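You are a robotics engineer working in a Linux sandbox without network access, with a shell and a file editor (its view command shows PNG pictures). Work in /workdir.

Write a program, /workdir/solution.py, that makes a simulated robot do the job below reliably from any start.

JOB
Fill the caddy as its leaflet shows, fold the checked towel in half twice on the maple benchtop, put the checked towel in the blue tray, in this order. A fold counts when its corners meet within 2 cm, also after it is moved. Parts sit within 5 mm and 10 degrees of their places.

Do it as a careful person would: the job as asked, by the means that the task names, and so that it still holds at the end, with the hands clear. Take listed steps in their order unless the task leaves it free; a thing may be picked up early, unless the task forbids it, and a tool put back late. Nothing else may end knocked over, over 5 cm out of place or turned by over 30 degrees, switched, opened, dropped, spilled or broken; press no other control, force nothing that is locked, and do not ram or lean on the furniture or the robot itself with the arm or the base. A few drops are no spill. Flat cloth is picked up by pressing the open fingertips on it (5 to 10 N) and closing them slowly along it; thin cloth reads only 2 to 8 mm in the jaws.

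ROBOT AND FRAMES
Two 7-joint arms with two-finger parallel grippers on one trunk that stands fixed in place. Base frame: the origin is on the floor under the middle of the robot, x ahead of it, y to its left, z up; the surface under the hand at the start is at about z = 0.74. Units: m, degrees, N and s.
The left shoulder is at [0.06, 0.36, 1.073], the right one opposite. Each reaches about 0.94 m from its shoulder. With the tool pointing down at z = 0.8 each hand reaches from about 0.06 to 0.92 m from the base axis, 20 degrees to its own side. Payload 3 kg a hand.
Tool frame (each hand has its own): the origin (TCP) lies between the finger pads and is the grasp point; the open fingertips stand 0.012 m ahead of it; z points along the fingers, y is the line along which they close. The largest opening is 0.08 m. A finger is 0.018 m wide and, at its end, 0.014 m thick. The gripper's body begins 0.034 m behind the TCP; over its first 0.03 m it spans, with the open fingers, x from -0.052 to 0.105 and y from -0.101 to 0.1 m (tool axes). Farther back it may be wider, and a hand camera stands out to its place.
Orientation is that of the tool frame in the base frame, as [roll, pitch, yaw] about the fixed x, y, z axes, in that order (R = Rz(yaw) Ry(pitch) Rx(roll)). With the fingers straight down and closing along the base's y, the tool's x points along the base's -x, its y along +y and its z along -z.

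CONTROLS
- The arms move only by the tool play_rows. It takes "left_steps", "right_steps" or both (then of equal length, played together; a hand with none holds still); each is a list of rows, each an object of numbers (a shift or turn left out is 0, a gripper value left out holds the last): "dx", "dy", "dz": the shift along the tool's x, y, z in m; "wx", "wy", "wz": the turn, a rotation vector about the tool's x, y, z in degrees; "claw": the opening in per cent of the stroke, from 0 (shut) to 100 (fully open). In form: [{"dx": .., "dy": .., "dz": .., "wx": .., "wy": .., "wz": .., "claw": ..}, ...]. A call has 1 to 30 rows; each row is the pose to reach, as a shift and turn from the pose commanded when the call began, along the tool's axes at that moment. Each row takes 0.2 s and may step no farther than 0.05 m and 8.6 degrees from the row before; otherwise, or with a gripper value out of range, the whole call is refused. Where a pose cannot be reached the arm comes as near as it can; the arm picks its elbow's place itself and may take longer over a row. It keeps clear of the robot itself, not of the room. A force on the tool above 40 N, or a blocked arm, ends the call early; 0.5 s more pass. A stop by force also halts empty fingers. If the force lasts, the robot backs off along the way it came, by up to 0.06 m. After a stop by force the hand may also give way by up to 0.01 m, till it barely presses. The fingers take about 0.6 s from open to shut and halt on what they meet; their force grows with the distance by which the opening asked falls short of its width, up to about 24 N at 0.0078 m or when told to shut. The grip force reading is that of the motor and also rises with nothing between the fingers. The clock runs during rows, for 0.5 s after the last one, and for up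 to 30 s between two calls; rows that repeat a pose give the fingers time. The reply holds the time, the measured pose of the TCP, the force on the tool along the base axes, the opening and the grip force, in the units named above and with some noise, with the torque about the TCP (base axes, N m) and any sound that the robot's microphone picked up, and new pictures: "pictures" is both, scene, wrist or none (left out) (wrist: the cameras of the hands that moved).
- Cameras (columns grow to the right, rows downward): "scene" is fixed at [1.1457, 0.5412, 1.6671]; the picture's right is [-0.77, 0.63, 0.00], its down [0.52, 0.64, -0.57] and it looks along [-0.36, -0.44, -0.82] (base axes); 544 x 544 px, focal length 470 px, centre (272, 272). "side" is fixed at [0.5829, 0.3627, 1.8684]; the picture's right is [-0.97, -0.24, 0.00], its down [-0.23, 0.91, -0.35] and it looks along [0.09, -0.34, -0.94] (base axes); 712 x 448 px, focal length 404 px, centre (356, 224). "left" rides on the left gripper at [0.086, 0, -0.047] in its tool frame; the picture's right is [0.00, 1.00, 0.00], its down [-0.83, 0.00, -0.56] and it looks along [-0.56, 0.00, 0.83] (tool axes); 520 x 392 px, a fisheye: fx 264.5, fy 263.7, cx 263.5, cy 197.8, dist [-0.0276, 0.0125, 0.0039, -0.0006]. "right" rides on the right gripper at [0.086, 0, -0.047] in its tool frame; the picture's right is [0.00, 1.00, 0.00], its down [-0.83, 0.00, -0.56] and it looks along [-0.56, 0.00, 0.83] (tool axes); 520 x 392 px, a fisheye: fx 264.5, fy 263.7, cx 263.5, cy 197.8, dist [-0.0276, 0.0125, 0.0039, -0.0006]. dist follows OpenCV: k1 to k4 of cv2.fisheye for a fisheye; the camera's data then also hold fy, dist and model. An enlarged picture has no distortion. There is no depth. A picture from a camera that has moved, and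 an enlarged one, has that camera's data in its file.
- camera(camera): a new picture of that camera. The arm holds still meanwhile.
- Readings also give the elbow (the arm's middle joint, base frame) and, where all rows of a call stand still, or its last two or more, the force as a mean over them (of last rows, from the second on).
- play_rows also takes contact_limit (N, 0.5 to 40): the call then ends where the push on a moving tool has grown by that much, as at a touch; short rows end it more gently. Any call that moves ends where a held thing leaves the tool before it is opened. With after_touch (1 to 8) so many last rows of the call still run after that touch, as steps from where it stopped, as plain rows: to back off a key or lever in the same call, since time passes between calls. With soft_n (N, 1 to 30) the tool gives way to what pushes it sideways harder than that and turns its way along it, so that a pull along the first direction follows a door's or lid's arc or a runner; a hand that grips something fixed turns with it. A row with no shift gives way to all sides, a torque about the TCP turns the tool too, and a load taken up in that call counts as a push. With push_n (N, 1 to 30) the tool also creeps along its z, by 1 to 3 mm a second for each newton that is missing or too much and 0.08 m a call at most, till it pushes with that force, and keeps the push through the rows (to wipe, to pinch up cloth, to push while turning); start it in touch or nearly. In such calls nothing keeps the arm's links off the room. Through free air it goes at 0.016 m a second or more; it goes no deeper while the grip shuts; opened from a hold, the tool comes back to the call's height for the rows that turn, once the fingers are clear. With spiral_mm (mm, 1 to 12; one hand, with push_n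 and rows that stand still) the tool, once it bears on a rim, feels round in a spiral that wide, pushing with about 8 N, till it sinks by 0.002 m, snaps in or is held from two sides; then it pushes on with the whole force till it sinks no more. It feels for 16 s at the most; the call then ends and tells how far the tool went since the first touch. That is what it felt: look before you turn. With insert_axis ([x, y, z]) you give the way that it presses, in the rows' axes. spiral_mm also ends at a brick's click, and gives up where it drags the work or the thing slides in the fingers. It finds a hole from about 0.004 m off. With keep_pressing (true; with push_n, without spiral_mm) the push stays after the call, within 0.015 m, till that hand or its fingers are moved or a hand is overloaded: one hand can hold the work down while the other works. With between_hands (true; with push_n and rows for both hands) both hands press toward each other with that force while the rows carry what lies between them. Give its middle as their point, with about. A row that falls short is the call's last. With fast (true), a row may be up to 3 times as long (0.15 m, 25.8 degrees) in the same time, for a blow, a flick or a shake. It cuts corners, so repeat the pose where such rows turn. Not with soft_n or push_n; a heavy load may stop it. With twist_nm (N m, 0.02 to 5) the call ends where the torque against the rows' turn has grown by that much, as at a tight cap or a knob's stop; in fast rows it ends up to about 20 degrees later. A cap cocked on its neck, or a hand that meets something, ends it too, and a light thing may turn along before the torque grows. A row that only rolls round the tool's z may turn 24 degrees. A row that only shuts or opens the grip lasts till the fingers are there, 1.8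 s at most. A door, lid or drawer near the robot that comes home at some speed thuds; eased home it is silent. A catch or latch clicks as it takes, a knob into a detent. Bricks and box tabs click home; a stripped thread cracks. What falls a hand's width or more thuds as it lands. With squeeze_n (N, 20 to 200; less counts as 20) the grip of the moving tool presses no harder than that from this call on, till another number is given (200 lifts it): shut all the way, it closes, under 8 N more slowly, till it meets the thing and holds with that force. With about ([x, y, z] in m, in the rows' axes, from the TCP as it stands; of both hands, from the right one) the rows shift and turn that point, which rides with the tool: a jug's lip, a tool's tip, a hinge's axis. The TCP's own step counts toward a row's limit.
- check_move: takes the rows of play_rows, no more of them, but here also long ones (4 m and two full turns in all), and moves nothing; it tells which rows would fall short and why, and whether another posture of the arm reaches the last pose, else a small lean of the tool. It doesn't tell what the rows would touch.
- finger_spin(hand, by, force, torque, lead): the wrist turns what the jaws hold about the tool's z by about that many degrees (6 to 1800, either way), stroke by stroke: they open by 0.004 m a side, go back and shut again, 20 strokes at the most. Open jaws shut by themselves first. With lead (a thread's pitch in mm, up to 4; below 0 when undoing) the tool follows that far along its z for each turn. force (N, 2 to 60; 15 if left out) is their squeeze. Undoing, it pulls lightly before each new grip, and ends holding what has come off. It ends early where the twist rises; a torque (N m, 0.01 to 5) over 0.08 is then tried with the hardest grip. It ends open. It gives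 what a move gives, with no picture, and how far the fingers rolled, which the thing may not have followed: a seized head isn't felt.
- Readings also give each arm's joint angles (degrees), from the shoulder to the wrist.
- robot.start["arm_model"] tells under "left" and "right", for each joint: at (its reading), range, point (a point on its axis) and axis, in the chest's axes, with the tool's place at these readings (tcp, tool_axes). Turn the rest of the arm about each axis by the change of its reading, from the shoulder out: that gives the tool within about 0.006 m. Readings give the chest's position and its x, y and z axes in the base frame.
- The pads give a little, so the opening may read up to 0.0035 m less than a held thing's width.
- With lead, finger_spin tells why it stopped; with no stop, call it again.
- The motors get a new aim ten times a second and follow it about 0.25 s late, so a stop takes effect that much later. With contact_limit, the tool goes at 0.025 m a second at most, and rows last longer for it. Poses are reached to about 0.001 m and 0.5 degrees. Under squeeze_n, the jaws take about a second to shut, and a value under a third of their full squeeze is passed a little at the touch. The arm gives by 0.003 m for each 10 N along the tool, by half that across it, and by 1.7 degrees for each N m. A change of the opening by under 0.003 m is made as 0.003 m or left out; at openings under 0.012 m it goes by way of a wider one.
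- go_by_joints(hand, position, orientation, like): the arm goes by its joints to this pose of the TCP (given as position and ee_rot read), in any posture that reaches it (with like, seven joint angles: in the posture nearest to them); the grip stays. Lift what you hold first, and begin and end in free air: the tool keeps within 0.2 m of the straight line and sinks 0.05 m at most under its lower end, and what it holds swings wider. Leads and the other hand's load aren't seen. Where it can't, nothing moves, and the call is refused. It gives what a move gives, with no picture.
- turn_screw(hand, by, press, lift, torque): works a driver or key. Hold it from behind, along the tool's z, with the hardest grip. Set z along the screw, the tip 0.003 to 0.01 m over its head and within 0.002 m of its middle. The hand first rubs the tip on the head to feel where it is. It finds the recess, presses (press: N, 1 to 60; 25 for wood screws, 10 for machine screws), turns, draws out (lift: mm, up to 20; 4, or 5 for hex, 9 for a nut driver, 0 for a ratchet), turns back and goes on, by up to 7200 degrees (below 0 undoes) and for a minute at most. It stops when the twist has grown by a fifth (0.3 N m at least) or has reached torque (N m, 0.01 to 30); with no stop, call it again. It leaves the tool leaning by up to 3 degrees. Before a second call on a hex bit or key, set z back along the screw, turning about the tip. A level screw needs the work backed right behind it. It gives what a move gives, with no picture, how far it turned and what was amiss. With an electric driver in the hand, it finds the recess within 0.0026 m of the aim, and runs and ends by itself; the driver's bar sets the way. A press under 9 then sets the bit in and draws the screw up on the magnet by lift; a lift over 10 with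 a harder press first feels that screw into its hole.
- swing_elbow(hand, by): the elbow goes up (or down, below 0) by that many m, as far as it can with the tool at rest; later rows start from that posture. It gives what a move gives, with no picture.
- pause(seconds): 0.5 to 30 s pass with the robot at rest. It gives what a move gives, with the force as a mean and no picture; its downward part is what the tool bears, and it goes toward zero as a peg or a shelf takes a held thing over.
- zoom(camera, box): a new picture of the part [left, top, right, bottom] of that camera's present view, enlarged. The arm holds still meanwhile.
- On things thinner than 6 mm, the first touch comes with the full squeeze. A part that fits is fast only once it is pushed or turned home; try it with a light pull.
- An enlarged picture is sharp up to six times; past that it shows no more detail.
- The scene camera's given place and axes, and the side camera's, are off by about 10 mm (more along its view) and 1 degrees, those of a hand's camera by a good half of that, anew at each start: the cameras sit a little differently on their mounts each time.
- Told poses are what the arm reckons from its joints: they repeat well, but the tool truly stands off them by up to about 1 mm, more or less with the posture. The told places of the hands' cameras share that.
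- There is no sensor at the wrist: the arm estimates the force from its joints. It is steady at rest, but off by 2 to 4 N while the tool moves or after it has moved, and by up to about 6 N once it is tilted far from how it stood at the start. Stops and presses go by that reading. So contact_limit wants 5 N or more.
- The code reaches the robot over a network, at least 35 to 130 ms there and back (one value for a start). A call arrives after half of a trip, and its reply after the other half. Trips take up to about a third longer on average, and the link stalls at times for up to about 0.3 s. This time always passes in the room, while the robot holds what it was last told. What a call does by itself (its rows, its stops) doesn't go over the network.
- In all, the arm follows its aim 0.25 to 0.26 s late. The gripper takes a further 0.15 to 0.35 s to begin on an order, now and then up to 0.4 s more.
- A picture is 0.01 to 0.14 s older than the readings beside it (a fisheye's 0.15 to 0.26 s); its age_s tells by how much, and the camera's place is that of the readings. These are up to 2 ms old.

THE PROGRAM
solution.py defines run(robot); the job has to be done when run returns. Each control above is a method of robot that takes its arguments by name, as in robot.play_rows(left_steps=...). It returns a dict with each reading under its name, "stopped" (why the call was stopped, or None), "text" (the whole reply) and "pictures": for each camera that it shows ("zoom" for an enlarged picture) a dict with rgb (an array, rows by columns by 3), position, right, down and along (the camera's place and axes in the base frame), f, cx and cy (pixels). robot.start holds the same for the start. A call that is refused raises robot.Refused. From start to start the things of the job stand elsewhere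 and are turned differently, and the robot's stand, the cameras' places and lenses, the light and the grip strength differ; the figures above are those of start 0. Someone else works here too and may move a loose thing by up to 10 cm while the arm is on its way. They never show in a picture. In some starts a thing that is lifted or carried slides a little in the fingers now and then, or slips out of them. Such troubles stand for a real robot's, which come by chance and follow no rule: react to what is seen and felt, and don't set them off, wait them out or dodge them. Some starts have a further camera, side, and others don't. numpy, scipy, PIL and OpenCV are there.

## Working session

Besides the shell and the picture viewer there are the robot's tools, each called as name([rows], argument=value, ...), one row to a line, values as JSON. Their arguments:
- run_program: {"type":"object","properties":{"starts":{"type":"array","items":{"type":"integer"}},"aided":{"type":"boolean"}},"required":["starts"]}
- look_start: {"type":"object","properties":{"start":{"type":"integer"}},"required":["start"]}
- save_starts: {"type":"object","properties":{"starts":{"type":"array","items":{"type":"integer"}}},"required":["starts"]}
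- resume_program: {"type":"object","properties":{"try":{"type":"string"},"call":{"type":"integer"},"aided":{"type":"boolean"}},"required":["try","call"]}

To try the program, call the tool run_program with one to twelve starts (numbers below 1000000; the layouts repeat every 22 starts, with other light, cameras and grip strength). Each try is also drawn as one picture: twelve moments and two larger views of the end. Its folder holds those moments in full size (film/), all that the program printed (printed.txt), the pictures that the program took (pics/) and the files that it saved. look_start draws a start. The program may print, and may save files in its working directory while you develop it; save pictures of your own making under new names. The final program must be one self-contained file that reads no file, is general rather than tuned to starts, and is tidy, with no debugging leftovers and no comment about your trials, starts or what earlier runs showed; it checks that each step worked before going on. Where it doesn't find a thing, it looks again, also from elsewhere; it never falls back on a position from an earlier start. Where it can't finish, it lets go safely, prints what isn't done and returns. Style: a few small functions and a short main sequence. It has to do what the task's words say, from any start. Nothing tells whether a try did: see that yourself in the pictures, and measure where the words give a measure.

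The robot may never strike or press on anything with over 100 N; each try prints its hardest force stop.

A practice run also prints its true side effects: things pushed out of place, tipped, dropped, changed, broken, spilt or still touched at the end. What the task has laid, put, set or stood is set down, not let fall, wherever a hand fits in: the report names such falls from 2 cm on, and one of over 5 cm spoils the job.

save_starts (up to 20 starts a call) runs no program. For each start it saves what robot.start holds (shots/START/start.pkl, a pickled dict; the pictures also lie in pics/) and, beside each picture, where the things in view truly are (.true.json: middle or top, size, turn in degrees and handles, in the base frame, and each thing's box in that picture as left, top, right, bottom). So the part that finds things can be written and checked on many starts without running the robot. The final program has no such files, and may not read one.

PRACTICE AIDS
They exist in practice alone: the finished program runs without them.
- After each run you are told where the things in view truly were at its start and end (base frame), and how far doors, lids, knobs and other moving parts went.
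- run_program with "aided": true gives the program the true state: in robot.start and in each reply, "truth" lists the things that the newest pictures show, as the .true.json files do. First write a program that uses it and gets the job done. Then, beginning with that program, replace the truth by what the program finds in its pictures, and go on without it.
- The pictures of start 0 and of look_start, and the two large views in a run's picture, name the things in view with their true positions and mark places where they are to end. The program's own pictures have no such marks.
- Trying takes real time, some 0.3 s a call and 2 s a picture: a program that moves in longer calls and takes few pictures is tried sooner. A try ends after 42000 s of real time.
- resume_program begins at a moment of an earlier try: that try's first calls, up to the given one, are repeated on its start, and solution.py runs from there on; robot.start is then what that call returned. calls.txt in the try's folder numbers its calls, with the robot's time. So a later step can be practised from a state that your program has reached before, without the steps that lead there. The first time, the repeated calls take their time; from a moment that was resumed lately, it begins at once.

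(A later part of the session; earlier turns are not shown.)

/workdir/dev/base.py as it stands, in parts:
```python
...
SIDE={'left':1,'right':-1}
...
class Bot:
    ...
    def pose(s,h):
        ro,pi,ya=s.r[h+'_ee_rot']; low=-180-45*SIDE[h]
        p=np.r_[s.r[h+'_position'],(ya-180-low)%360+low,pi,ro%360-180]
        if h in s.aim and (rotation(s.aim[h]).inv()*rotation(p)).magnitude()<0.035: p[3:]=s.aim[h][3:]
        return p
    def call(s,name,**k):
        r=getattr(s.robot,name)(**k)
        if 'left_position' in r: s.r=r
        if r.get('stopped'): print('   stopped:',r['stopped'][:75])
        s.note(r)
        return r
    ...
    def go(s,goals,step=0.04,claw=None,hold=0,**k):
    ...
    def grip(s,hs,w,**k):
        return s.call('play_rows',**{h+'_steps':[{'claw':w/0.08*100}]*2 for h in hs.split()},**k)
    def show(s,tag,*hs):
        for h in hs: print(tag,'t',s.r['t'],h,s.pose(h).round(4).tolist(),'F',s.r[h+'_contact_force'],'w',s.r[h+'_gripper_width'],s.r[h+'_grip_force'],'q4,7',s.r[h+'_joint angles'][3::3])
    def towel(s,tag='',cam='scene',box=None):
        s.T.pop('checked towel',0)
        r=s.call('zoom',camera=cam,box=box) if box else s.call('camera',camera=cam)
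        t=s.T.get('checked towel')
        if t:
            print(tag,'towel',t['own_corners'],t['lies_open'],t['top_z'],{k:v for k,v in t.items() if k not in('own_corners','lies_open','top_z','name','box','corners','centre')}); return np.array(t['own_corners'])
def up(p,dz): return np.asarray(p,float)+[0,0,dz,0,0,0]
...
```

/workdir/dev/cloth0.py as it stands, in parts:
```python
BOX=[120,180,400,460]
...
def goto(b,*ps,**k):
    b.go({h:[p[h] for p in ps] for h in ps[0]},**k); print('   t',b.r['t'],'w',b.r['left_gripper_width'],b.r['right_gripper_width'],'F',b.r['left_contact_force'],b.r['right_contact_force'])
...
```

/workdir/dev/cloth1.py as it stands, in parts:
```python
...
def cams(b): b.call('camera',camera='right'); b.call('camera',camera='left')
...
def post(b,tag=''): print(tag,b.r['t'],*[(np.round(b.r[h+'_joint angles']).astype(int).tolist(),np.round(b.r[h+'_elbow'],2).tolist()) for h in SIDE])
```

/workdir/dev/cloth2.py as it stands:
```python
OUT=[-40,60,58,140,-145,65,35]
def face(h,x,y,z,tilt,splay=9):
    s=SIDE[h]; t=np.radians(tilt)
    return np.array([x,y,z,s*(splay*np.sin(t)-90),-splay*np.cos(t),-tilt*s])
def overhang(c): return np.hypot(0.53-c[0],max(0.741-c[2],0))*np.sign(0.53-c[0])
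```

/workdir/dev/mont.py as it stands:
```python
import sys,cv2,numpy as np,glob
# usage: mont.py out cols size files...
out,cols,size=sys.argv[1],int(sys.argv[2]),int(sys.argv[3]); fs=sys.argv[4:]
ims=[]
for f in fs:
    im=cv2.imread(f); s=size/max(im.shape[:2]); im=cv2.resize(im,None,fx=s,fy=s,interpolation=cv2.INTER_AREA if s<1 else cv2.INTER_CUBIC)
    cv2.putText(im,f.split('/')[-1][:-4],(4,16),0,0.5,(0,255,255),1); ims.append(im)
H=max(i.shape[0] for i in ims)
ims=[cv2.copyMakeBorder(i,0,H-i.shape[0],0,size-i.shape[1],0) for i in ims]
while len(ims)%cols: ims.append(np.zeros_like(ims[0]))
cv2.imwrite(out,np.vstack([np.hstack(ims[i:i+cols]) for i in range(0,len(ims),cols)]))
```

```bash
cd /workdir && ls runs | tail -40; ls shots/0 shots/0/pics; cat shots/0/pics/*scene.true.json | head -150; du -sh runs shots view; df -h . | tail -1
```

```text
003_start7
004_start0
005_start0
006_start0
007_start0
008_start0
009_start0
010_start0
011_start0
012_start0
013_start0
014_start0
015_start0
016_start0
017_start0
018_start0
019_start0
020_start0
021_start0
022_start0
023_start0
024_start0
025_start0
026_start0
027_start0
028_start0
029_start0
030_start0
031_start0
032_start0
033_start0
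shots/0:
pics
start.pkl

shots/0/pics:
000_left.json
000_left.png
000_left.true.json
000_right.json
000_right.png
000_right.true.json
000_scene.json
000_scene.png
000_scene.true.json
000_side.json
000_side.png
000_side.true.json
{"time_s": 0.0, "things": [{"name": "seasoning caddy", "centre": [0.854, -0.351, 0.753], "size": [0.26, 0.136, 0.026], "yaw": -96.0, "tilt": 0, "foot_top_z": [0.74, 0.766], "box": [96, 177, 188, 260]}, {"name": "wholegrain mustard pot", "centre": [0.711, -0.284, 0.778], "size": [0.054, 0.054, 0.076], "yaw": -96.0, "tilt": 0, "foot_top_z": [0.74, 0.816], "box": [187, 179, 210, 213]}, {"name": "cayenne tin", "centre": [0.701, -0.11, 0.779], "size": [0.03, 0.043, 0.078], "yaw": -48.0, "tilt": 0, "foot_top_z": [0.74, 0.818], "box": [233, 215, 249, 248]}, {"name": "cornstarch shaker", "centre": [0.715, -0.362, 0.783], "size": [0.049, 0.049, 0.086], "yaw": -67.0, "tilt": 0, "foot_top_z": [0.74, 0.826], "box": [169, 162, 190, 197]}, {"name": "small salt shaker", "centre": [0.79, -0.112, 0.774], "size": [0.034, 0.034, 0.068], "yaw": -52.0, "tilt": 0, "foot_top_z": [0.74, 0.808], "box": [205, 238, 221, 264]}, {"name": "tablespoon scoop", "centre": [0.592, -0.322, 0.75], "size": [0.09, 0.037, 0.02], "yaw": -74.0, "tilt": 0, "foot_top_z": [0.74, 0.76], "box": [212, 167, 240, 187]}, {"name": "teaspoon scoop", "centre": [0.576, -0.168, 0.748], "size": [0.079, 0.026, 0.016], "yaw": -74.0, "tilt": 0, "foot_top_z": [0.74, 0.756], "box": [252, 196, 278, 213]}, {"name": "checked towel", "centre": [0.767, 0.066, 0.745], "corners": [[0.588, 0.092, 0.752], [0.916, -0.11, 0.741], [0.9, 0.207, 0.741], [0.588, 0.21, 0.744]], "top_z": 0.763, "own_corners": [[0.588, 0.21, 0.744], [0.809, 0.107, 0.763], [0.916, -0.11, 0.741], [0.9, 0.207, 0.741]], "lies_open": 0.65, "box":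 [172, 261, 364, 376]}, {"name": "maple benchtop", "top": [0.93, 0.0, 0.74], "size": [1.38, 0.78], "yaw": -90.0}, {"name": "linen tray", "top": [0.786, 0.396, 0.744], "size": [0.223, 0.263], "yaw": -85.0}, {"name": "blue tray", "centre": [0.786, 0.396, 0.75], "size": [0.235, 0.275, 0.02], "yaw": -85.0, "tilt": 0, "foot_top_z": [0.74, 0.76], "box": [280, 329, 451, 500]}]}214M	runs
114M	shots
16M	view
/dev/vda        252G  1.8G   80G   3% /
```

View /workdir/start0/pics/000_scene.png

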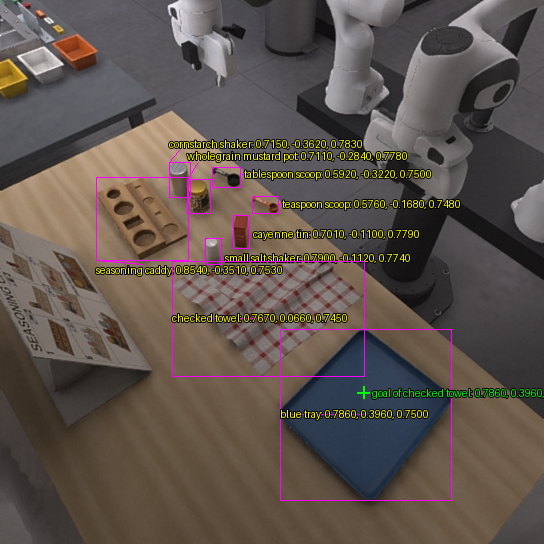

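```bash
cd /workdir && tail -5 runs/027_start0/calls.txt | cut -c1-200; tail -8 runs/027_start0/printed.txt | cut -c1-400; ls runs/027_start0 runs/027_start0/pics | tail -30
```

```text
179 251.8 s play_rows
180 253.2 s play_rows
181 253.5 s zoom
182 253.6 s camera
183 253.6 s camera
   t 245.7 w 0.002 0.0026 F [0.9, -1.2, 0.5] [0.4, -0.2, 2.6]
2 towel [[0.521, 0.164, 0.857], [0.515, 0.172, 0.857], [0.51, 0.203, 0.7], [0.521, 0.206, 0.744]] 0.26 0.865 {}
   t 248.5 w 0.002 0.0026 F [-0.5, -2.1, 1.2] [0.6, -0.6, 1.4]
2 towel [[0.52, 0.207, 0.771], [0.514, 0.215, 0.766], [0.512, 0.202, 0.698], [0.519, 0.206, 0.743]] 0.25 0.779 {}
   t 251.8 w 0.0198 0.0198 F [0.1, -1.2, -1.3] [-0.2, 1.2, 1.9]
   t 253.2 w 0.0198 0.0198 F [0.7, -1.3, -2.1] [-0.9, 1.2, 1.7]
6 towel [[0.516, 0.229, 0.735], [0.511, 0.225, 0.733], [0.513, 0.202, 0.698], [0.519, 0.206, 0.741]] 0.27 0.775 {}
119.00574994087219 253.2
199_zoom.json
199_zoom.png
200_left.json
200_left.png
202_zoom.json
202_zoom.png
203_left.json
203_left.png
205_zoom.json
205_zoom.png
206_left.json
206_left.png
208_zoom.json
208_zoom.png
209_left.json
209_left.png
212_zoom.json
212_zoom.png
213_left.json
213_left.png
214_right.json
214_right.png
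216_left.json
216_left.png
219_zoom.json
219_zoom.png
220_right.json
220_right.png
221_left.json
221_left.png
```

```bash
cd /workdir && python dev/mont.py view/m.png 3 520 runs/027_start0/pics/{219_zoom,220_right,221_left}.png $(ls runs/033_start0/pics/*.png | tail -3); ls runs/030_start0/pics | tail -6; tail -3 runs/030_start0/calls.txt; cat runs/030_start0/printed.txt | cut -c1-250 | tail -40
```

```text
211_zoom.json
211_zoom.png
212_right.json
212_right.png
213_left.json
213_left.png
178 234.6 s zoom
179 234.7 s camera
180 234.8 s camera
   t 197.3 w 0.002 0.002 F [-0.3, -0.9, -0.4] [-1.6, 0.3, 0.1]
peak towel [[0.529, -0.112, 0.741], [0.69, -0.108, 0.914], [0.69, 0.208, 0.918], [0.532, 0.204, 0.741]] 0.54 0.919 {}
   t 201.6 w 0.002 0.002 F [2.4, -0.3, -1.7] [1.1, 0.3, 2.3]
4 towel [[0.529, -0.112, 0.741], [0.569, -0.108, 0.807], [0.567, 0.209, 0.809], [0.532, 0.204, 0.741]] 0.52 0.809 {}
{'left': array([  0.52976393,   0.1926    ,   0.768     , -90.        ,
         0.        , -65.        ]), 'right': array([ 0.53458579, -0.0922    ,  0.768     , 90.        ,  0.        ,
       65.        ])}
SHORT left [  0.52976393   0.1926       0.768      -90.           0.
 -65.        ] [  0.5476   0.1924   0.7896 -89.8      0.1    -57.4   ] [0.36083008]
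SHORT right [ 0.53458579 -0.0922      0.768      90.          0.         65.        ] [ 0.5529 -0.0922  0.7955 89.8    -0.3    55.5   ] [0.40018168]
   t 202.9 w 0.002 0.002 F [1.7, 0.1, -2.3] [0.0, 1.1, 0.3]
5 towel [[0.529, -0.112, 0.741], [0.557, -0.108, 0.792], [0.549, 0.208, 0.788], [0.532, 0.204, 0.741]] 0.52 0.792 {}
   t 206.1 w 0.0119 0.0119 F [1.6, 0.3, -2.6] [0.8, 0.5, 1.9]
6 towel [[0.529, -0.112, 0.742], [0.546, -0.113, 0.743], [0.529, 0.202, 0.745], [0.531, 0.204, 0.741]] 0.52 0.757 {}
SHORT left [  0.55   0.3    0.95 -90.     0.     0.  ] [  0.5408   0.2737   0.912  -89.9      0.1    -14.5   ] [0.41426546]
SHORT right [ 0.48  -0.098  0.748 90.     0.    90.   ] [ 0.4953 -0.0954  0.7715 89.8     0.1    75.8   ] [0.39231346]
   t 209.0 w 0.0399 0.0399 F [0.3, 0.8, -1.2] [-0.1, -0.3, 0.6]
SHORT right [ 0.516 -0.098  0.745 90.     0.    90.   ] [ 0.4953 -0.0954  0.7715 89.8     0.1    75.7   ] [0.41483617]
   t 209.8 w 0.0399 0.0399 F [0.3, 0.9, -1.2] [-0.1, -0.2, 0.5]
grip t 211.4 right [0.4953, -0.0954, 0.7715, 89.8, 0.1, 75.7] F [0.0, -0.3, 0.5] w 0.0 18.5 q4,7 [141.1, -9.6]
1 towel [[0.529, -0.112, 0.742], [0.546, -0.113, 0.743], [0.529, 0.202, 0.745], [0.531, 0.204, 0.741]] 0.52 0.757 {}
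   t 215.6 w 0.0399 0.0 F [-0.7, -0.3, -1.0] [0.2, 1.0, 2.1]
pinched t 222.5 left [0.6826, -0.0948, 0.755, -180.0, 0.0, 0.0] F [1.4, -3.0, 5.5] w 0.0 18.7 q4,7 [57.9, -131.9]
1 towel [[0.531, -0.12, 0.741], [0.551, -0.122, 0.742], [0.533, 0.195, 0.745], [0.535, 0.197, 0.741]] 0.52 0.756 {}
SHORT right [ 5.12500e-01  3.15000e-02  8.70075e-01  9.00000e+01 -9.00000e+01
  9.00000e+01] [ 0.4953 -0.0954  0.7715 89.8     0.1    75.7   ] [0.42994777]
SHORT left [ 6.82000e-01  3.65000e-02  8.77355e-01 -1.80000e+02  0.00000e+00
  0.00000e+00] [ 6.814e-01 -9.290e-02  7.564e-01 -1.800e+02  0.000e+00  0.000e+00] [0.61320161]
   t 223.5 w 0.0 0.0 F [0.3, -2.3, -1.9] [0.2, 0.6, 1.9]
2 towel [[0.531, -0.119, 0.741], [0.551, -0.122, 0.742], [0.533, 0.195, 0.745], [0.535, 0.197, 0.741]] 0.52 0.756 {}
   stopped: stopped in row 2 (left hand): the held thing left the tool; the commanded p
   t 224.6 w 0.0 0.0 F [0.2, -0.6, -1.3] [0.3, -0.1, 1.9]
2 towel [[0.53, -0.119, 0.742], [0.55, -0.122, 0.742], [0.533, 0.195, 0.745], [0.535, 0.197, 0.741]] 0.52 0.756 {}
   t 232.2 w 0.0201 0.0 F [0.7, -1.0, -1.2] [0.1, 0.7, 1.7]
3 towel [[0.53, -0.119, 0.742], [0.55, -0.122, 0.742], [0.533, 0.195, 0.745], [0.535, 0.197, 0.741]] 0.52 0.756 {}
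4 towel [[0.53, -0.119, 0.742], [0.55, -0.122, 0.742], [0.533, 0.195, 0.745], [0.535, 0.197, 0.741]] 0.52 0.756 {}
SHORT right [ 0.4603 -0.0954  0.7715 89.8     0.1    75.7   ] [ 0.4948 -0.0948  0.7715 89.8     0.1    75.7   ] [0.35041052]
   t 234.5 w 0.0201 0.0119 F [0.8, -1.1, -0.9] [-0.1, -0.3, 1.6]
6 towel [[0.53, -0.119, 0.742], [0.55, -0.122, 0.742], [0.533, 0.195, 0.745], [0.535, 0.197, 0.741]] 0.52 0.756 {}
69.17138886451721 234.5
```

View /workdir/view/m.png

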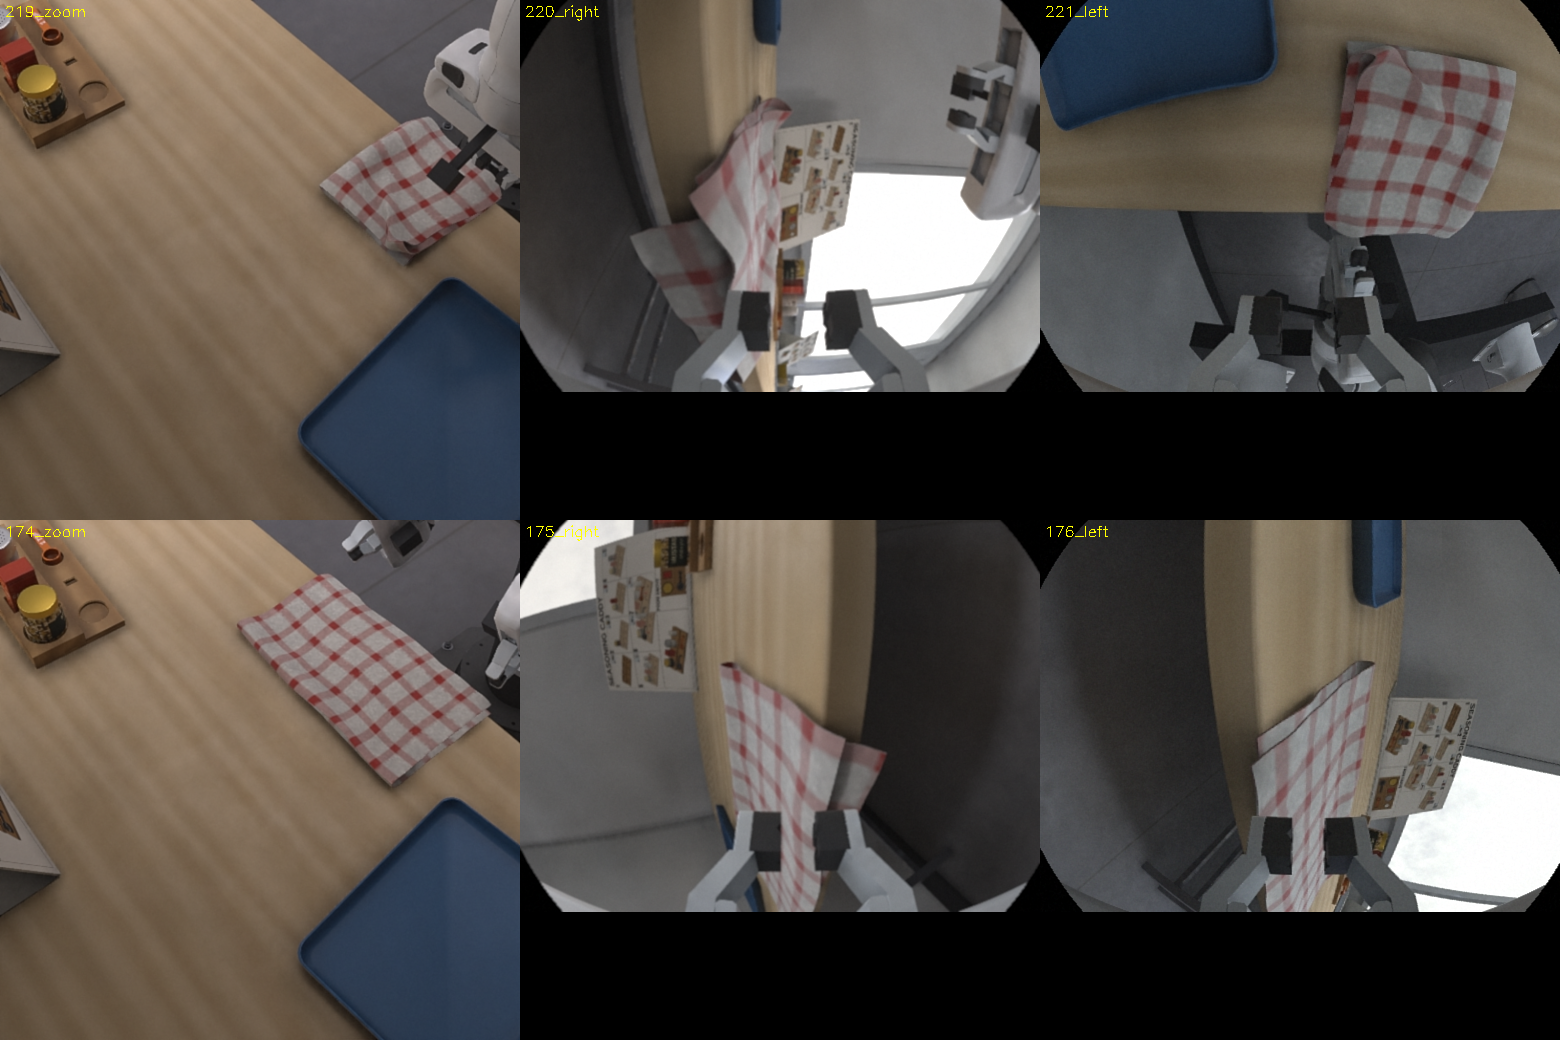

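```bash
cd /workdir && grep -E "towel|grip|^0\.8" runs/033_start0/printed.txt | cut -c1-220; echo; grep -E "towel|grip|^0\.8" runs/029_start0/printed.txt | cut -c1-220; cat dev/e24.py; ls runs/033_start0 runs/033_start0/pics | head -30; cat runs/033_start0/pics/174_zoom.json
```

```text
0 towel [[0.806, -0.112, 0.746], [0.514, -0.106, 0.735], [0.511, 0.21, 0.735], [0.817, 0.178, 0.787]] 0.87 0.787 {}
0 towel [[0.806, -0.112, 0.746], [0.514, -0.106, 0.735], [0.511, 0.21, 0.735], [0.817, 0.178, 0.787]] 0.87 0.787 {}
grip t 183.5 left [0.5162, 0.1946, 0.7439, -81.1367, -1.5628, -80.0] F [1.5, -0.1, 2.2] w 0.002 24.5 q4,7 [144.1, 70.1]
grip t 183.5 right [0.5153, -0.0899, 0.7431, 81.1367, -1.5628, 80.0] F [-0.3, -0.2, 2.8] w 0.002 24.4 q4,7 [134.2, 63.6]
1 towel [[0.806, -0.112, 0.746], [0.514, -0.106, 0.744], [0.51, 0.21, 0.745], [0.817, 0.178, 0.787]] 0.87 0.787 {}
3 towel [[0.506, -0.098, 0.719], [0.845, -0.105, 0.801], [0.843, 0.21, 0.805], [0.515, 0.217, 0.734]] 0.93 0.806 {}
0.845 [np.float64(0.03255764119219944), np.float64(0.016552945357246864)]
3 towel [[0.507, -0.098, 0.736], [0.855, -0.106, 0.801], [0.852, 0.209, 0.805], [0.524, 0.217, 0.739]] 0.94 0.806 {}
0.855 [np.float64(0.023537204591879662), np.float64(0.006324555320336764)]
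peak towel [[0.508, -0.098, 0.73], [0.684, -0.106, 0.921], [0.686, 0.209, 0.925], [0.525, 0.217, 0.74]] 0.55 0.926 {}
4 towel [[0.508, -0.098, 0.73], [0.556, -0.106, 0.806], [0.552, 0.209, 0.808], [0.525, 0.217, 0.74]] 0.53 0.809 {}
5 towel [[0.509, -0.097, 0.714], [0.516, -0.106, 0.768], [0.527, 0.209, 0.77], [0.525, 0.217, 0.74]] 0.51 0.771 {}
6 towel [[0.504, -0.098, 0.717], [0.515, -0.105, 0.736], [0.516, 0.209, 0.743], [0.525, 0.217, 0.74]] 0.52 0.757 {}

0 towel [[0.835, -0.107, 0.759], [0.52, -0.105, 0.74], [0.517, 0.212, 0.741], [0.816, 0.171, 0.784]] 0.88 0.784 {}
0 towel [[0.835, -0.107, 0.759], [0.52, -0.105, 0.74], [0.517, 0.212, 0.741], [0.816, 0.171, 0.784]] 0.88 0.784 {}
grip t 177.1 left [0.5166, 0.1959, 0.7434, -90.0, 0.0, -80.0] F [0.8, 0.7, -0.2] w 0.002 23.8 q4,7 [144.3, 90.9]
grip t 177.1 right [0.5168, -0.0891, 0.7438, 90.0, 0.0, 80.0] F [0.5, -0.5, 5.3] w 0.002 23.8 q4,7 [132.0, 96.4]
1 towel [[0.835, -0.107, 0.759], [0.521, -0.105, 0.743], [0.517, 0.212, 0.743], [0.816, 0.171, 0.784]] 0.88 0.784 {}
hang towel [[0.495, -0.107, 0.745], [0.48, -0.105, 1.124], [0.479, 0.212, 1.127], [0.459, 0.197, 0.749]] 0.07 1.128 {}
3 towel [[0.511, -0.111, 0.713], [0.835, -0.104, 0.833], [0.835, 0.213, 0.838], [0.506, 0.205, 0.719]] 0.89 0.839 {}
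peak towel [[0.513, -0.111, 0.712], [0.69, -0.104, 0.909], [0.689, 0.211, 0.913], [0.507, 0.205, 0.718]] 0.54 0.914 {}
def cams(b): b.call('camera',camera='right'); b.call('camera',camera='left')
def run(robot):
    b=Bot(robot); t0=time.time(); S=0.016; GX=0.516
    goto(b,{h:b.pose(h)+[0.018,0,-0.012,0,0,0] for h in SIDE},step=0.008)
    b.grip('left right',0.04); cams(b)
    goto(b,{h:up(b.pose(h),0.06) for h in SIDE},step=0.012)
    c=b.towel('0','scene',BOX)
    Y={'left':c[2,1]-S,'right':c[1,1]+S}; depth={'left':GX-c[2,0],'right':GX-c[1,0]}; half=(Y['left']-Y['right'])/2
    P=lambda x,z,t:{h:face(h,x,Y[h],z,t) for h in SIDE}
    goto(b,P(0.65,0.9,0),P(0.48,0.85,50),claw=0.045); c=b.towel('0','scene',BOX); cams(b)
    goto(b,P(0.46,0.76,75),P(0.49,0.745,80))
    goto(b,P(GX,0.743,80),step=0.01)
    b.grip('left right',0); b.show('grip',*SIDE)
    b.towel('1','scene',BOX); cams(b)
    goto(b,P(0.53,0.80,60),P(0.55,0.95,20),P(0.48,1.13,0),step=0.03)
    b.towel('hang','scene',[120,40,480,400])
    goto(b,P(0.48,0.93,0),P(0.62,0.90,0),P(0.78,0.86,5),P(0.835,0.84,15),step=0.02)
    c=b.towel('3','scene',BOX)
    goto(b,P(0.77,0.885,5),P(0.69,0.915,0),step=0.02)
    c=b.towel('peak','scene',BOX); cams(b)
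    print(time.time()-t0,b.r['t'])
runs/033_start0:
calls.txt
film
film.png
pics
printed.txt
solution.py

runs/033_start0/pics:
136_left.json
136_left.png
140_zoom.json
140_zoom.png
145_zoom.json
145_zoom.png
146_right.json
146_right.png
147_left.json
147_left.png
152_zoom.json
152_zoom.png
157_zoom.json
157_zoom.png
159_zoom.json
159_zoom.png
161_zoom.json
161_zoom.png
162_right.json
162_right.png
163_left.json
{"position": [1.1457, 0.5412, 1.6671], "right": [-0.7734, 0.634, 0.0], "down": [0.5222, 0.637, -0.5671], "along": [-0.3595, -0.4386, -0.8237], "f": 912.6, "cx": 295.3, "cy": 178.7, "age_s": 0.043}
```

```bash
cd /workdir && python dev/mont.py view/m.png 3 520 runs/033_start0/pics/{145_zoom,146_right,147_left,159_zoom,162_right,163_left}.png
```

```text
(no output)
```

View /workdir/view/m.png

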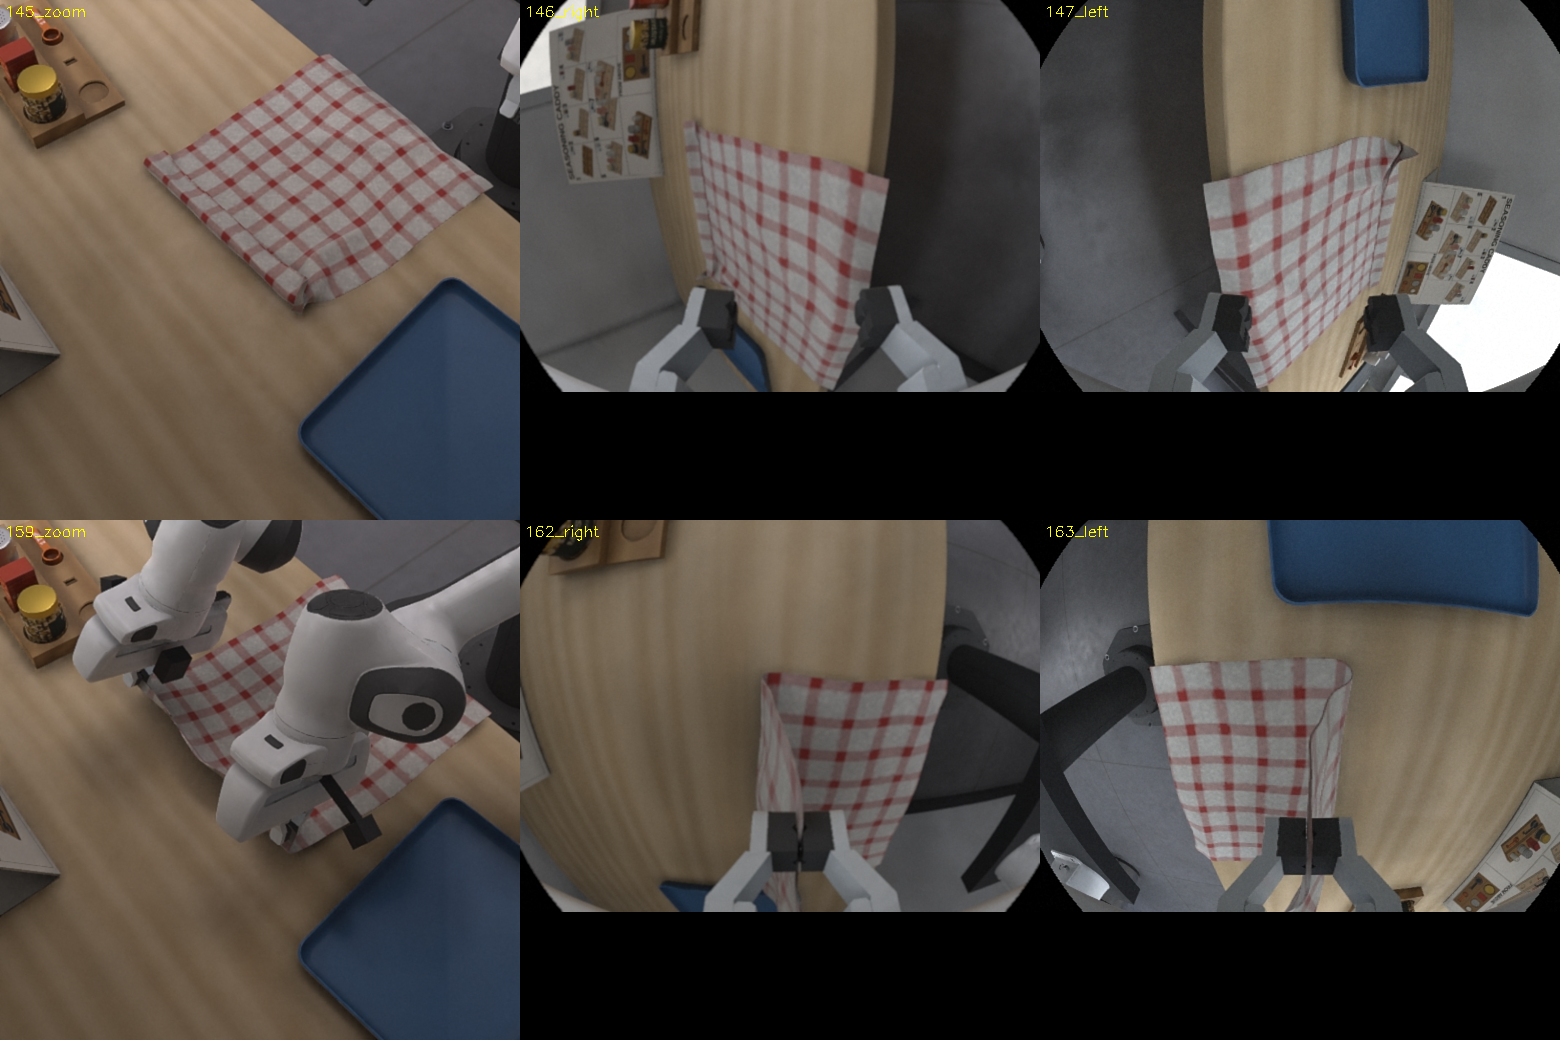

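```bash
cd /workdir && sed -n 108,146p runs/033_start0/calls.txt | tr '\n' ';'; cat > dev/e29.py <<'EOF'
def run(robot):
    b=Bot(robot); t0=time.time(); K={'left':3,'right':0}
    Y={h:b.pose(h)[1] for h in SIDE}; X={h:0.0 for h in SIDE}
    P=lambda x,z,t,k=1:{h:face(h,x+k*X[h],Y[h],z,t) for h in SIDE}
    for i in range(3):
        goto(b,P(0.78,0.85,10),P(0.835,0.815,20),step=0.02); c=b.towel('drag','scene',BOX)
        goto(b,P(0.77,0.875,10),P(0.685,0.91,0,0),step=0.025)
        c=b.towel('peak','scene',BOX); cams(b)
        o={h:overhang(c[K[h]]) for h in SIDE}; print(o,X)
        if max(o.values())<0.022: break
        for h in SIDE: X[h]+=o[h]-0.018
    goto(b,P(0.62,0.865,25,0),P(0.555,0.805,50,0),step=0.015); post(b)
    c=b.towel('4','scene',BOX)
    print(time.time()-t0,b.r['t'])
EOF
cat dev/base.py dev/cloth0.py dev/cloth1.py dev/cloth2.py dev/e29.py > solution.py
```

```text
108 163.3 s zoom;109 163.4 s camera;110 163.4 s camera;111 164.4 s play_rows;112 166.0 s play_rows;113 167.8 s play_rows;114 167.9 s zoom;115 170.6 s play_rows;116 174.0 s go_by_joints;117 178.1 s go_by_joints;118 178.2 s zoom;119 178.3 s camera;120 178.4 s camera;121 180.3 s play_rows;122 181.5 s play_rows;123 183.5 s play_rows;124 183.6 s zoom;125 187.8 s play_rows;126 192.8 s play_rows;127 194.8 s play_rows;128 194.9 s zoom;129 195.8 s play_rows;130 195.9 s zoom;131 198.9 s play_rows;132 199.0 s zoom;133 199.1 s camera;134 199.2 s camera;135 201.1 s play_rows;136 202.9 s play_rows;137 203.0 s zoom;138 204.8 s play_rows;139 204.9 s zoom;140 205.0 s camera;141 205.1 s camera;142 206.4 s play_rows;143 208.0 s play_rows;144 208.1 s zoom;145 208.2 s camera;146 208.3 s camera;
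```

resume_program(try="033_start0", call=126, aided=true)

```text
start 0: the program ran to its end; ended at 206 s after 14 calls; force stops 0; side effects: side towel is still touched; picture: runs/034_start0/film.png
truly, at the start (base frame, m): seasoning caddy middle [0.854, -0.351, 0.753], turned -96.0 degrees; wholegrain mustard pot middle [0.711, -0.284, 0.778], turned -96.0 degrees; cayenne tin middle [0.701, -0.11, 0.779], turned -48.0 degrees; cornstarch shaker middle [0.715, -0.362, 0.783], turned -67.0 degrees; small salt shaker middle [0.79, -0.112, 0.774], turned -52.0 degrees; tablespoon scoop middle [0.592, -0.322, 0.75], turned -74.0 degrees; teaspoon scoop middle [0.576, -0.168, 0.748], turned -74.0 degrees; checked towel middle [0.767, 0.066, 0.745], its own corners [[0.588, 0.21, 0.744], [0.809, 0.107, 0.763], [0.916, -0.11, 0.741], [0.9, 0.207, 0.741]], 65% lying open; maple benchtop top [0.93, 0.0, 0.74], turned -90.0 degrees; linen tray top [0.786, 0.396, 0.744], turned -85.0 degrees; blue tray middle [0.786, 0.396, 0.75], turned -85.0 degrees
truly, at the end (base frame, m): seasoning caddy middle [0.854, -0.351, 0.753], turned -96.0 degrees; wholegrain mustard pot middle [0.891, -0.264, 0.784], turned -88.0 degrees; cayenne tin middle [0.887, -0.328, 0.785], turned -95.0 degrees; cornstarch shaker middle [0.882, -0.389, 0.789], turned -65.0 degrees; small salt shaker middle [0.875, -0.454, 0.78], turned -45.0 degrees; tablespoon scoop middle [0.542, -0.371, 0.75], turned -48.0 degrees; teaspoon scoop middle [0.81, -0.409, 0.754], turned -95.0 degrees; checked towel middle [0.614, 0.053, 0.75], its own corners [[0.509, -0.109, 0.737], [0.554, -0.106, 0.805], [0.551, 0.209, 0.809], [0.517, 0.206, 0.736]], 52% lying open; maple benchtop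 top [0.93, 0.0, 0.74], turned -90.0 degrees; linen tray top [0.786, 0.396, 0.744], turned -85.0 degrees; blue tray middle [0.786, 0.396, 0.75], turned -85.0 degrees
   t 194.5 w 0.002 0.002 F [1.6, -0.6, -1.4] [-0.7, -0.9, 0.5]
drag towel [[0.508, -0.102, 0.713], [0.835, -0.107, 0.817], [0.833, 0.208, 0.82], [0.51, 0.213, 0.731]] 0.9 0.821 {}
   t 196.9 w 0.002 0.002 F [1.9, -0.8, -1.3] [0.4, 0.8, -1.1]
peak towel [[0.511, -0.102, 0.71], [0.684, -0.106, 0.91], [0.684, 0.209, 0.915], [0.51, 0.213, 0.731]] 0.55 0.916 {}
{'left': np.float64(0.022360679774997918), 'right': np.float64(0.03635931792539572)} {'left': 0.0, 'right': 0.0}
   t 200.1 w 0.002 0.002 F [0.4, 0.2, -1.6] [-0.4, 0.8, 0.2]
drag towel [[0.509, -0.109, 0.737], [0.854, -0.107, 0.816], [0.838, 0.208, 0.819], [0.517, 0.206, 0.736]] 0.92 0.821 {}
   t 202.8 w 0.002 0.002 F [1.2, 0.6, 0.0] [-1.1, 1.0, -1.3]
peak towel [[0.509, -0.109, 0.737], [0.684, -0.107, 0.911], [0.684, 0.209, 0.916], [0.517, 0.206, 0.736]] 0.56 0.917 {}
{'left': np.float64(0.013928388277184131), 'right': np.float64(0.02137755832643197)} {'left': np.float64(0.004360679774997919), 'right': np.float64(0.018359317925395722)}
   t 206.2 w 0.002 0.002 F [1.5, -0.2, -1.6] [1.2, 0.5, 1.1]
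 206.2 ([-3, 25, 25, 137, -130, 42, 53], [0.26, 0.34, 1.33]) ([-16, 42, 50, 131, -123, 60, 40], [0.32, -0.37, 1.27])
4 towel [[0.509, -0.109, 0.737], [0.554, -0.106, 0.805], [0.551, 0.209, 0.809], [0.517, 0.206, 0.736]] 0.52 0.81 {}
56.87985420227051 206.2
```

```bash
cd /workdir && tail -3 runs/034_start0/calls.txt; cat > dev/e30.py <<'EOF'
def outline(b):
    t=b.T['checked towel']; print('   outline',t['corners']); return np.array(t['corners'])
def run(robot):
    b=Bot(robot); t0=time.time(); K={'left':3,'right':0}; J={'left':2,'right':1}
    c=b.towel('4','scene',BOX)
    lead={'left':0.006,'right':0.001}
    dy=np.mean(c[[0,3],1])-np.mean(c[[1,2],1])
    G={h:face(h,c[K[h],0]+lead[h]+0.002,b.pose(h)[1]+dy,0.766,70) for h in SIDE}; print(G)
    goto(b,G,step=0.01)
    b.towel('5','scene',BOX); cams(b)
    b.grip('left right',0.012)
    goto(b,{h:b.pose(h)+[-0.035,0,0.005,0,0,0] for h in SIDE},step=0.008)
    c=b.towel('6','scene',BOX); cams(b); post(b); outline(b)
    goto(b,{h:face(h,0.48,b.pose(h)[1],0.85,50) for h in SIDE}); cams(b)
    c=b.towel('7','scene',BOX);
    print(time.time()-t0,b.r['t'])
EOF
cat dev/base.py dev/cloth0.py dev/cloth1.py dev/cloth2.py dev/e30.py > solution.py
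```

```text
138 203.0 s camera
139 206.2 s play_rows
140 206.3 s zoom
```

resume_program(try="034_start0", call=140, aided=true)

```text
start 0: the program ran to its end; ended at 213 s after 14 calls; force stops 0; side effects: none; picture: runs/035_start0/film.png
truly, at the start (base frame, m): seasoning caddy middle [0.854, -0.351, 0.753], turned -96.0 degrees; wholegrain mustard pot middle [0.711, -0.284, 0.778], turned -96.0 degrees; cayenne tin middle [0.701, -0.11, 0.779], turned -48.0 degrees; cornstarch shaker middle [0.715, -0.362, 0.783], turned -67.0 degrees; small salt shaker middle [0.79, -0.112, 0.774], turned -52.0 degrees; tablespoon scoop middle [0.592, -0.322, 0.75], turned -74.0 degrees; teaspoon scoop middle [0.576, -0.168, 0.748], turned -74.0 degrees; checked towel middle [0.767, 0.066, 0.745], its own corners [[0.588, 0.21, 0.744], [0.809, 0.107, 0.763], [0.916, -0.11, 0.741], [0.9, 0.207, 0.741]], 65% lying open; maple benchtop top [0.93, 0.0, 0.74], turned -90.0 degrees; linen tray top [0.786, 0.396, 0.744], turned -85.0 degrees; blue tray middle [0.786, 0.396, 0.75], turned -85.0 degrees
truly, at the end (base frame, m): seasoning caddy middle [0.854, -0.351, 0.753], turned -96.0 degrees; wholegrain mustard pot middle [0.891, -0.264, 0.784], turned -88.0 degrees; cayenne tin middle [0.887, -0.328, 0.785], turned -95.0 degrees; cornstarch shaker middle [0.882, -0.389, 0.789], turned -65.0 degrees; small salt shaker middle [0.875, -0.454, 0.78], turned -45.0 degrees; tablespoon scoop middle [0.542, -0.371, 0.75], turned -48.0 degrees; teaspoon scoop middle [0.81, -0.409, 0.754], turned -95.0 degrees; checked towel middle [0.601, 0.049, 0.742], its own corners [[0.505, -0.109, 0.721], [0.512, -0.108, 0.733], [0.513, 0.206, 0.742],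 [0.517, 0.206, 0.737]], 51% lying open; maple benchtop top [0.93, 0.0, 0.74], turned -90.0 degrees; linen tray top [0.786, 0.396, 0.744], turned -85.0 degrees; blue tray middle [0.786, 0.396, 0.75], turned -85.0 degrees
4 towel [[0.509, -0.109, 0.737], [0.555, -0.106, 0.805], [0.551, 0.209, 0.809], [0.517, 0.206, 0.736]] 0.52 0.81 {}
{'left': array([  0.525     ,   0.1903    ,   0.766     , -81.54276641,
        -3.07818129, -70.        ]), 'right': array([ 0.512     , -0.0933    ,  0.766     , 81.54276641, -3.07818129,
       70.        ])}
   t 208.1 w 0.002 0.002 F [2.4, -1.2, -1.9] [0.3, 0.4, 2.2]
5 towel [[0.508, -0.109, 0.718], [0.512, -0.109, 0.765], [0.52, 0.205, 0.767], [0.517, 0.206, 0.736]] 0.51 0.768 {}
   t 211.4 w 0.0119 0.0119 F [2.0, 0.2, -2.6] [0.2, 0.8, 0.9]
6 towel [[0.505, -0.109, 0.721], [0.512, -0.108, 0.733], [0.513, 0.206, 0.742], [0.517, 0.206, 0.737]] 0.51 0.758 {}
 211.4 ([4, 34, 27, 149, -140, 79, 75], [0.29, 0.31, 1.29]) ([-2, 47, 45, 142, -135, 91, 63], [0.33, -0.31, 1.24])
   outline [[0.505, -0.109, 0.721], [0.688, -0.111, 0.741], [0.701, 0.211, 0.753], [0.513, 0.206, 0.742]]
   t 213.1 w 0.0119 0.0119 F [1.1, -0.3, -2.1] [1.4, 1.8, 2.8]
7 towel [[0.505, -0.109, 0.721], [0.512, -0.108, 0.733], [0.513, 0.206, 0.742], [0.517, 0.206, 0.737]] 0.51 0.758 {}
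30.24464178085327 213.1
```

```bash
cd /workdir && sed -n 127,140p runs/034_start0/calls.txt | tr '\n' ';'
cat > dev/e31.py <<'EOF'
def run(robot):
    b=Bot(robot); t0=time.time(); K={'left':3,'right':0}; J={'left':2,'right':1}
    c=b.towel('peak','scene',BOX)
    lead={'left':0.004,'right':0.001}
    dy=np.mean(c[[0,3],1])-np.mean(c[[1,2],1])+0.006
    Y={h:b.pose(h)[1]+dy for h in SIDE}; X={h:0.53-overhang(c[K[h]])+lead[h]+0.003-0.0035*SIDE[h] for h in SIDE}
    P=lambda x,z,t:{h:face(h,X[h]+x,Y[h],z,t) for h in SIDE}
    goto(b,P(0.105,0.89,25),P(0.045,0.84,50),step=0.015); b.towel('4','scene',BOX)
    goto(b,P(0.012,0.795,65),step=0.01); b.towel('4','scene',BOX)
    goto(b,P(0,0.765,72),step=0.008)
    b.towel('5','scene',BOX); cams(b)
    b.grip('left right',0.012)
    goto(b,P(-0.035,0.77,72),step=0.008)
    c=b.towel('6','scene',BOX); cams(b); post(b); outline(b)
    print(time.time()-t0,b.r['t'])
EOF
cat >> dev/cloth2.py <<'EOF'
def outline(b):
    t=b.T['checked towel']; print('   outline',t['corners']); return np.array(t['corners'])
EOF
cat dev/base.py dev/cloth0.py dev/cloth1.py dev/cloth2.py dev/e31.py > solution.py
```

```text
127 194.5 s play_rows;128 194.6 s zoom;129 196.9 s play_rows;130 197.0 s zoom;131 197.1 s camera;132 197.2 s camera;133 200.1 s play_rows;134 200.2 s zoom;135 202.8 s play_rows;136 202.9 s zoom;137 203.0 s camera;138 203.0 s camera;139 206.2 s play_rows;140 206.3 s zoom;
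```

resume_program(try="034_start0", call=138, aided=true)

```text
start 0: the program ran to its end; ended at 213 s after 14 calls; force stops 0; side effects: none; picture: runs/036_start0/film.png
truly, at the start (base frame, m): seasoning caddy middle [0.854, -0.351, 0.753], turned -96.0 degrees; wholegrain mustard pot middle [0.711, -0.284, 0.778], turned -96.0 degrees; cayenne tin middle [0.701, -0.11, 0.779], turned -48.0 degrees; cornstarch shaker middle [0.715, -0.362, 0.783], turned -67.0 degrees; small salt shaker middle [0.79, -0.112, 0.774], turned -52.0 degrees; tablespoon scoop middle [0.592, -0.322, 0.75], turned -74.0 degrees; teaspoon scoop middle [0.576, -0.168, 0.748], turned -74.0 degrees; checked towel middle [0.767, 0.066, 0.745], its own corners [[0.588, 0.21, 0.744], [0.809, 0.107, 0.763], [0.916, -0.11, 0.741], [0.9, 0.207, 0.741]], 65% lying open; maple benchtop top [0.93, 0.0, 0.74], turned -90.0 degrees; linen tray top [0.786, 0.396, 0.744], turned -85.0 degrees; blue tray middle [0.786, 0.396, 0.75], turned -85.0 degrees
truly, at the end (base frame, m): seasoning caddy middle [0.854, -0.351, 0.753], turned -96.0 degrees; wholegrain mustard pot middle [0.891, -0.264, 0.784], turned -88.0 degrees; cayenne tin middle [0.887, -0.328, 0.785], turned -95.0 degrees; cornstarch shaker middle [0.882, -0.389, 0.789], turned -65.0 degrees; small salt shaker middle [0.875, -0.454, 0.78], turned -45.0 degrees; tablespoon scoop middle [0.542, -0.371, 0.75], turned -48.0 degrees; teaspoon scoop middle [0.81, -0.409, 0.754], turned -95.0 degrees; checked towel middle [0.603, 0.054, 0.742], its own corners [[0.51, -0.109, 0.733], [0.511, -0.104, 0.736], [0.509, 0.212, 0.74], [0.517, 0.206, 0.737]], 52% lying open; maple benchtop top [0.93, 0.0, 0.74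], turned -90.0 degrees; linen tray top [0.786, 0.396, 0.744], turned -85.0 degrees; blue tray middle [0.786, 0.396, 0.75], turned -85.0 degrees
peak towel [[0.509, -0.109, 0.737], [0.684, -0.107, 0.911], [0.684, 0.209, 0.916], [0.517, 0.206, 0.736]] 0.56 0.917 {}
   t 205.9 w 0.002 0.002 F [0.6, -0.3, -1.5] [1.2, 0.7, 1.9]
4 towel [[0.509, -0.109, 0.737], [0.561, -0.103, 0.841], [0.56, 0.212, 0.844], [0.517, 0.206, 0.736]] 0.5 0.845 {}
   t 207.8 w 0.002 0.002 F [1.6, -0.8, -2.7] [0.5, 0.2, 1.6]
4 towel [[0.509, -0.109, 0.737], [0.528, -0.103, 0.794], [0.527, 0.213, 0.797], [0.517, 0.206, 0.736]] 0.5 0.798 {}
   t 209.5 w 0.002 0.002 F [2.0, 0.2, -1.1] [1.4, 0.0, 2.0]
5 towel [[0.509, -0.109, 0.737], [0.515, -0.103, 0.765], [0.515, 0.212, 0.767], [0.517, 0.206, 0.736]] 0.52 0.768 {}
   t 212.8 w 0.0119 0.0119 F [2.6, 0.2, -1.5] [-0.4, 1.1, 3.7]
6 towel [[0.51, -0.109, 0.733], [0.511, -0.104, 0.736], [0.509, 0.212, 0.74], [0.517, 0.206, 0.737]] 0.52 0.757 {}
 212.8 ([3, 35, 28, 150, -141, 83, 76], [0.3, 0.31, 1.29]) ([-1, 48, 44, 140, -136, 93, 64], [0.34, -0.31, 1.24])
   outline [[0.51, -0.109, 0.733], [0.697, -0.103, 0.745], [0.699, 0.217, 0.754], [0.509, 0.212, 0.74]]
65.27775120735168 212.8
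```

```bash
cd /workdir && tail -1 runs/036_start0/calls.txt; cat > dev/e32.py <<'EOF'
def level(x,y,z,spin=0): return np.array([x,y,z,90,spin,90.])
def run(robot):
    b=Bot(robot); t0=time.time(); h='right'; GX=0.515
    c=b.towel('0','scene',BOX); o=outline(b)
    right=c[:2,1].min(); left=c[2:,1].max(); far=o[1]
    y0=right+0.018
    goto(b,{'left':face('left',0.48,0.2,0.90,40),h:level(0.47,y0,0.75)},claw=0.04); post(b)
    goto(b,{h:level(GX,y0,0.744)},step=0.01)
    b.grip(h,0); b.show('grip',h); c=b.towel('1','scene',BOX)
    w=0.040; L=np.array([far[0]-0.022,far[1]+0.026-w/2,0.756,-180,0,0])
    goto(b,{'left':[0.62,0.1,0.95,-135,0,0]},{'left':up(L,0.10)}); b.call('camera',camera='left'); post(b)
    b.go({'left':[up(L,0.012)]},claw=w,step=0.03); b.call('camera',camera='left')
    b.go({'left':[up(L,-0.008)]},step=0.004,contact_limit=5); b.show('touch','left')
    t=np.r_[0,0,0,np.arange(1,11)/10,1,1,1]
    b.call('play_rows',push_n=6,left_steps=[{'claw':w/0.08*100*(1-s),'dy':-w*0.5*s} for s in t]); b.show('pinched','left')
    c=b.towel('1','scene',BOX); b.call('camera',camera='left')
    yl=b.pose('left')[1]; y1=left-0.018-0.008; x1=GX+c[2:,0].min()-c[:2,0].min()
    m=(y0+y1)/2; r=(y1-y0)/2
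    def arc(a):
        s,co=np.sin(np.radians(a)),np.cos(np.radians(a))
        return {h:level(GX+(x1-GX)*a/180,m-r*co,0.748+0.016*a/180+0.9*r*s,-a),'left':np.array([L[0],m+0.003-(m+0.003-yl)*co,0.76+0.015*a/180+0.9*(m-yl)*s,-180,0,max(a-90,0)/90*25])}
    for a0 in (0,45,90,135):
        goto(b,*[arc(a) for a in np.arange(a0+7.5,a0+46,7.5)])
        b.towel('2','scene',BOX); b.call('camera',camera='left')
    b.call('camera',camera='right'); post(b)
    b.grip('left',0.02); goto(b,{'left':b.pose('left')+[0,0.03,0.02,0,0,0]},{'left':[0.62,0.22,0.92,-180,0,0]},step=0.015)
    b.towel('3','scene',BOX); cams(b)
    b.grip(h,0.012); b.towel('4','scene',BOX)
    goto(b,{h:b.pose(h)+[-0.035,0,0.0,0,0,0]},step=0.008)
    b.towel('6','scene',BOX); cams(b); outline(b)
    print(time.time()-t0,b.r['t'])
EOF
cat dev/base.py dev/cloth0.py dev/cloth1.py dev/cloth2.py dev/e32.py > solution.py
```

```text
152 213.0 s camera
```

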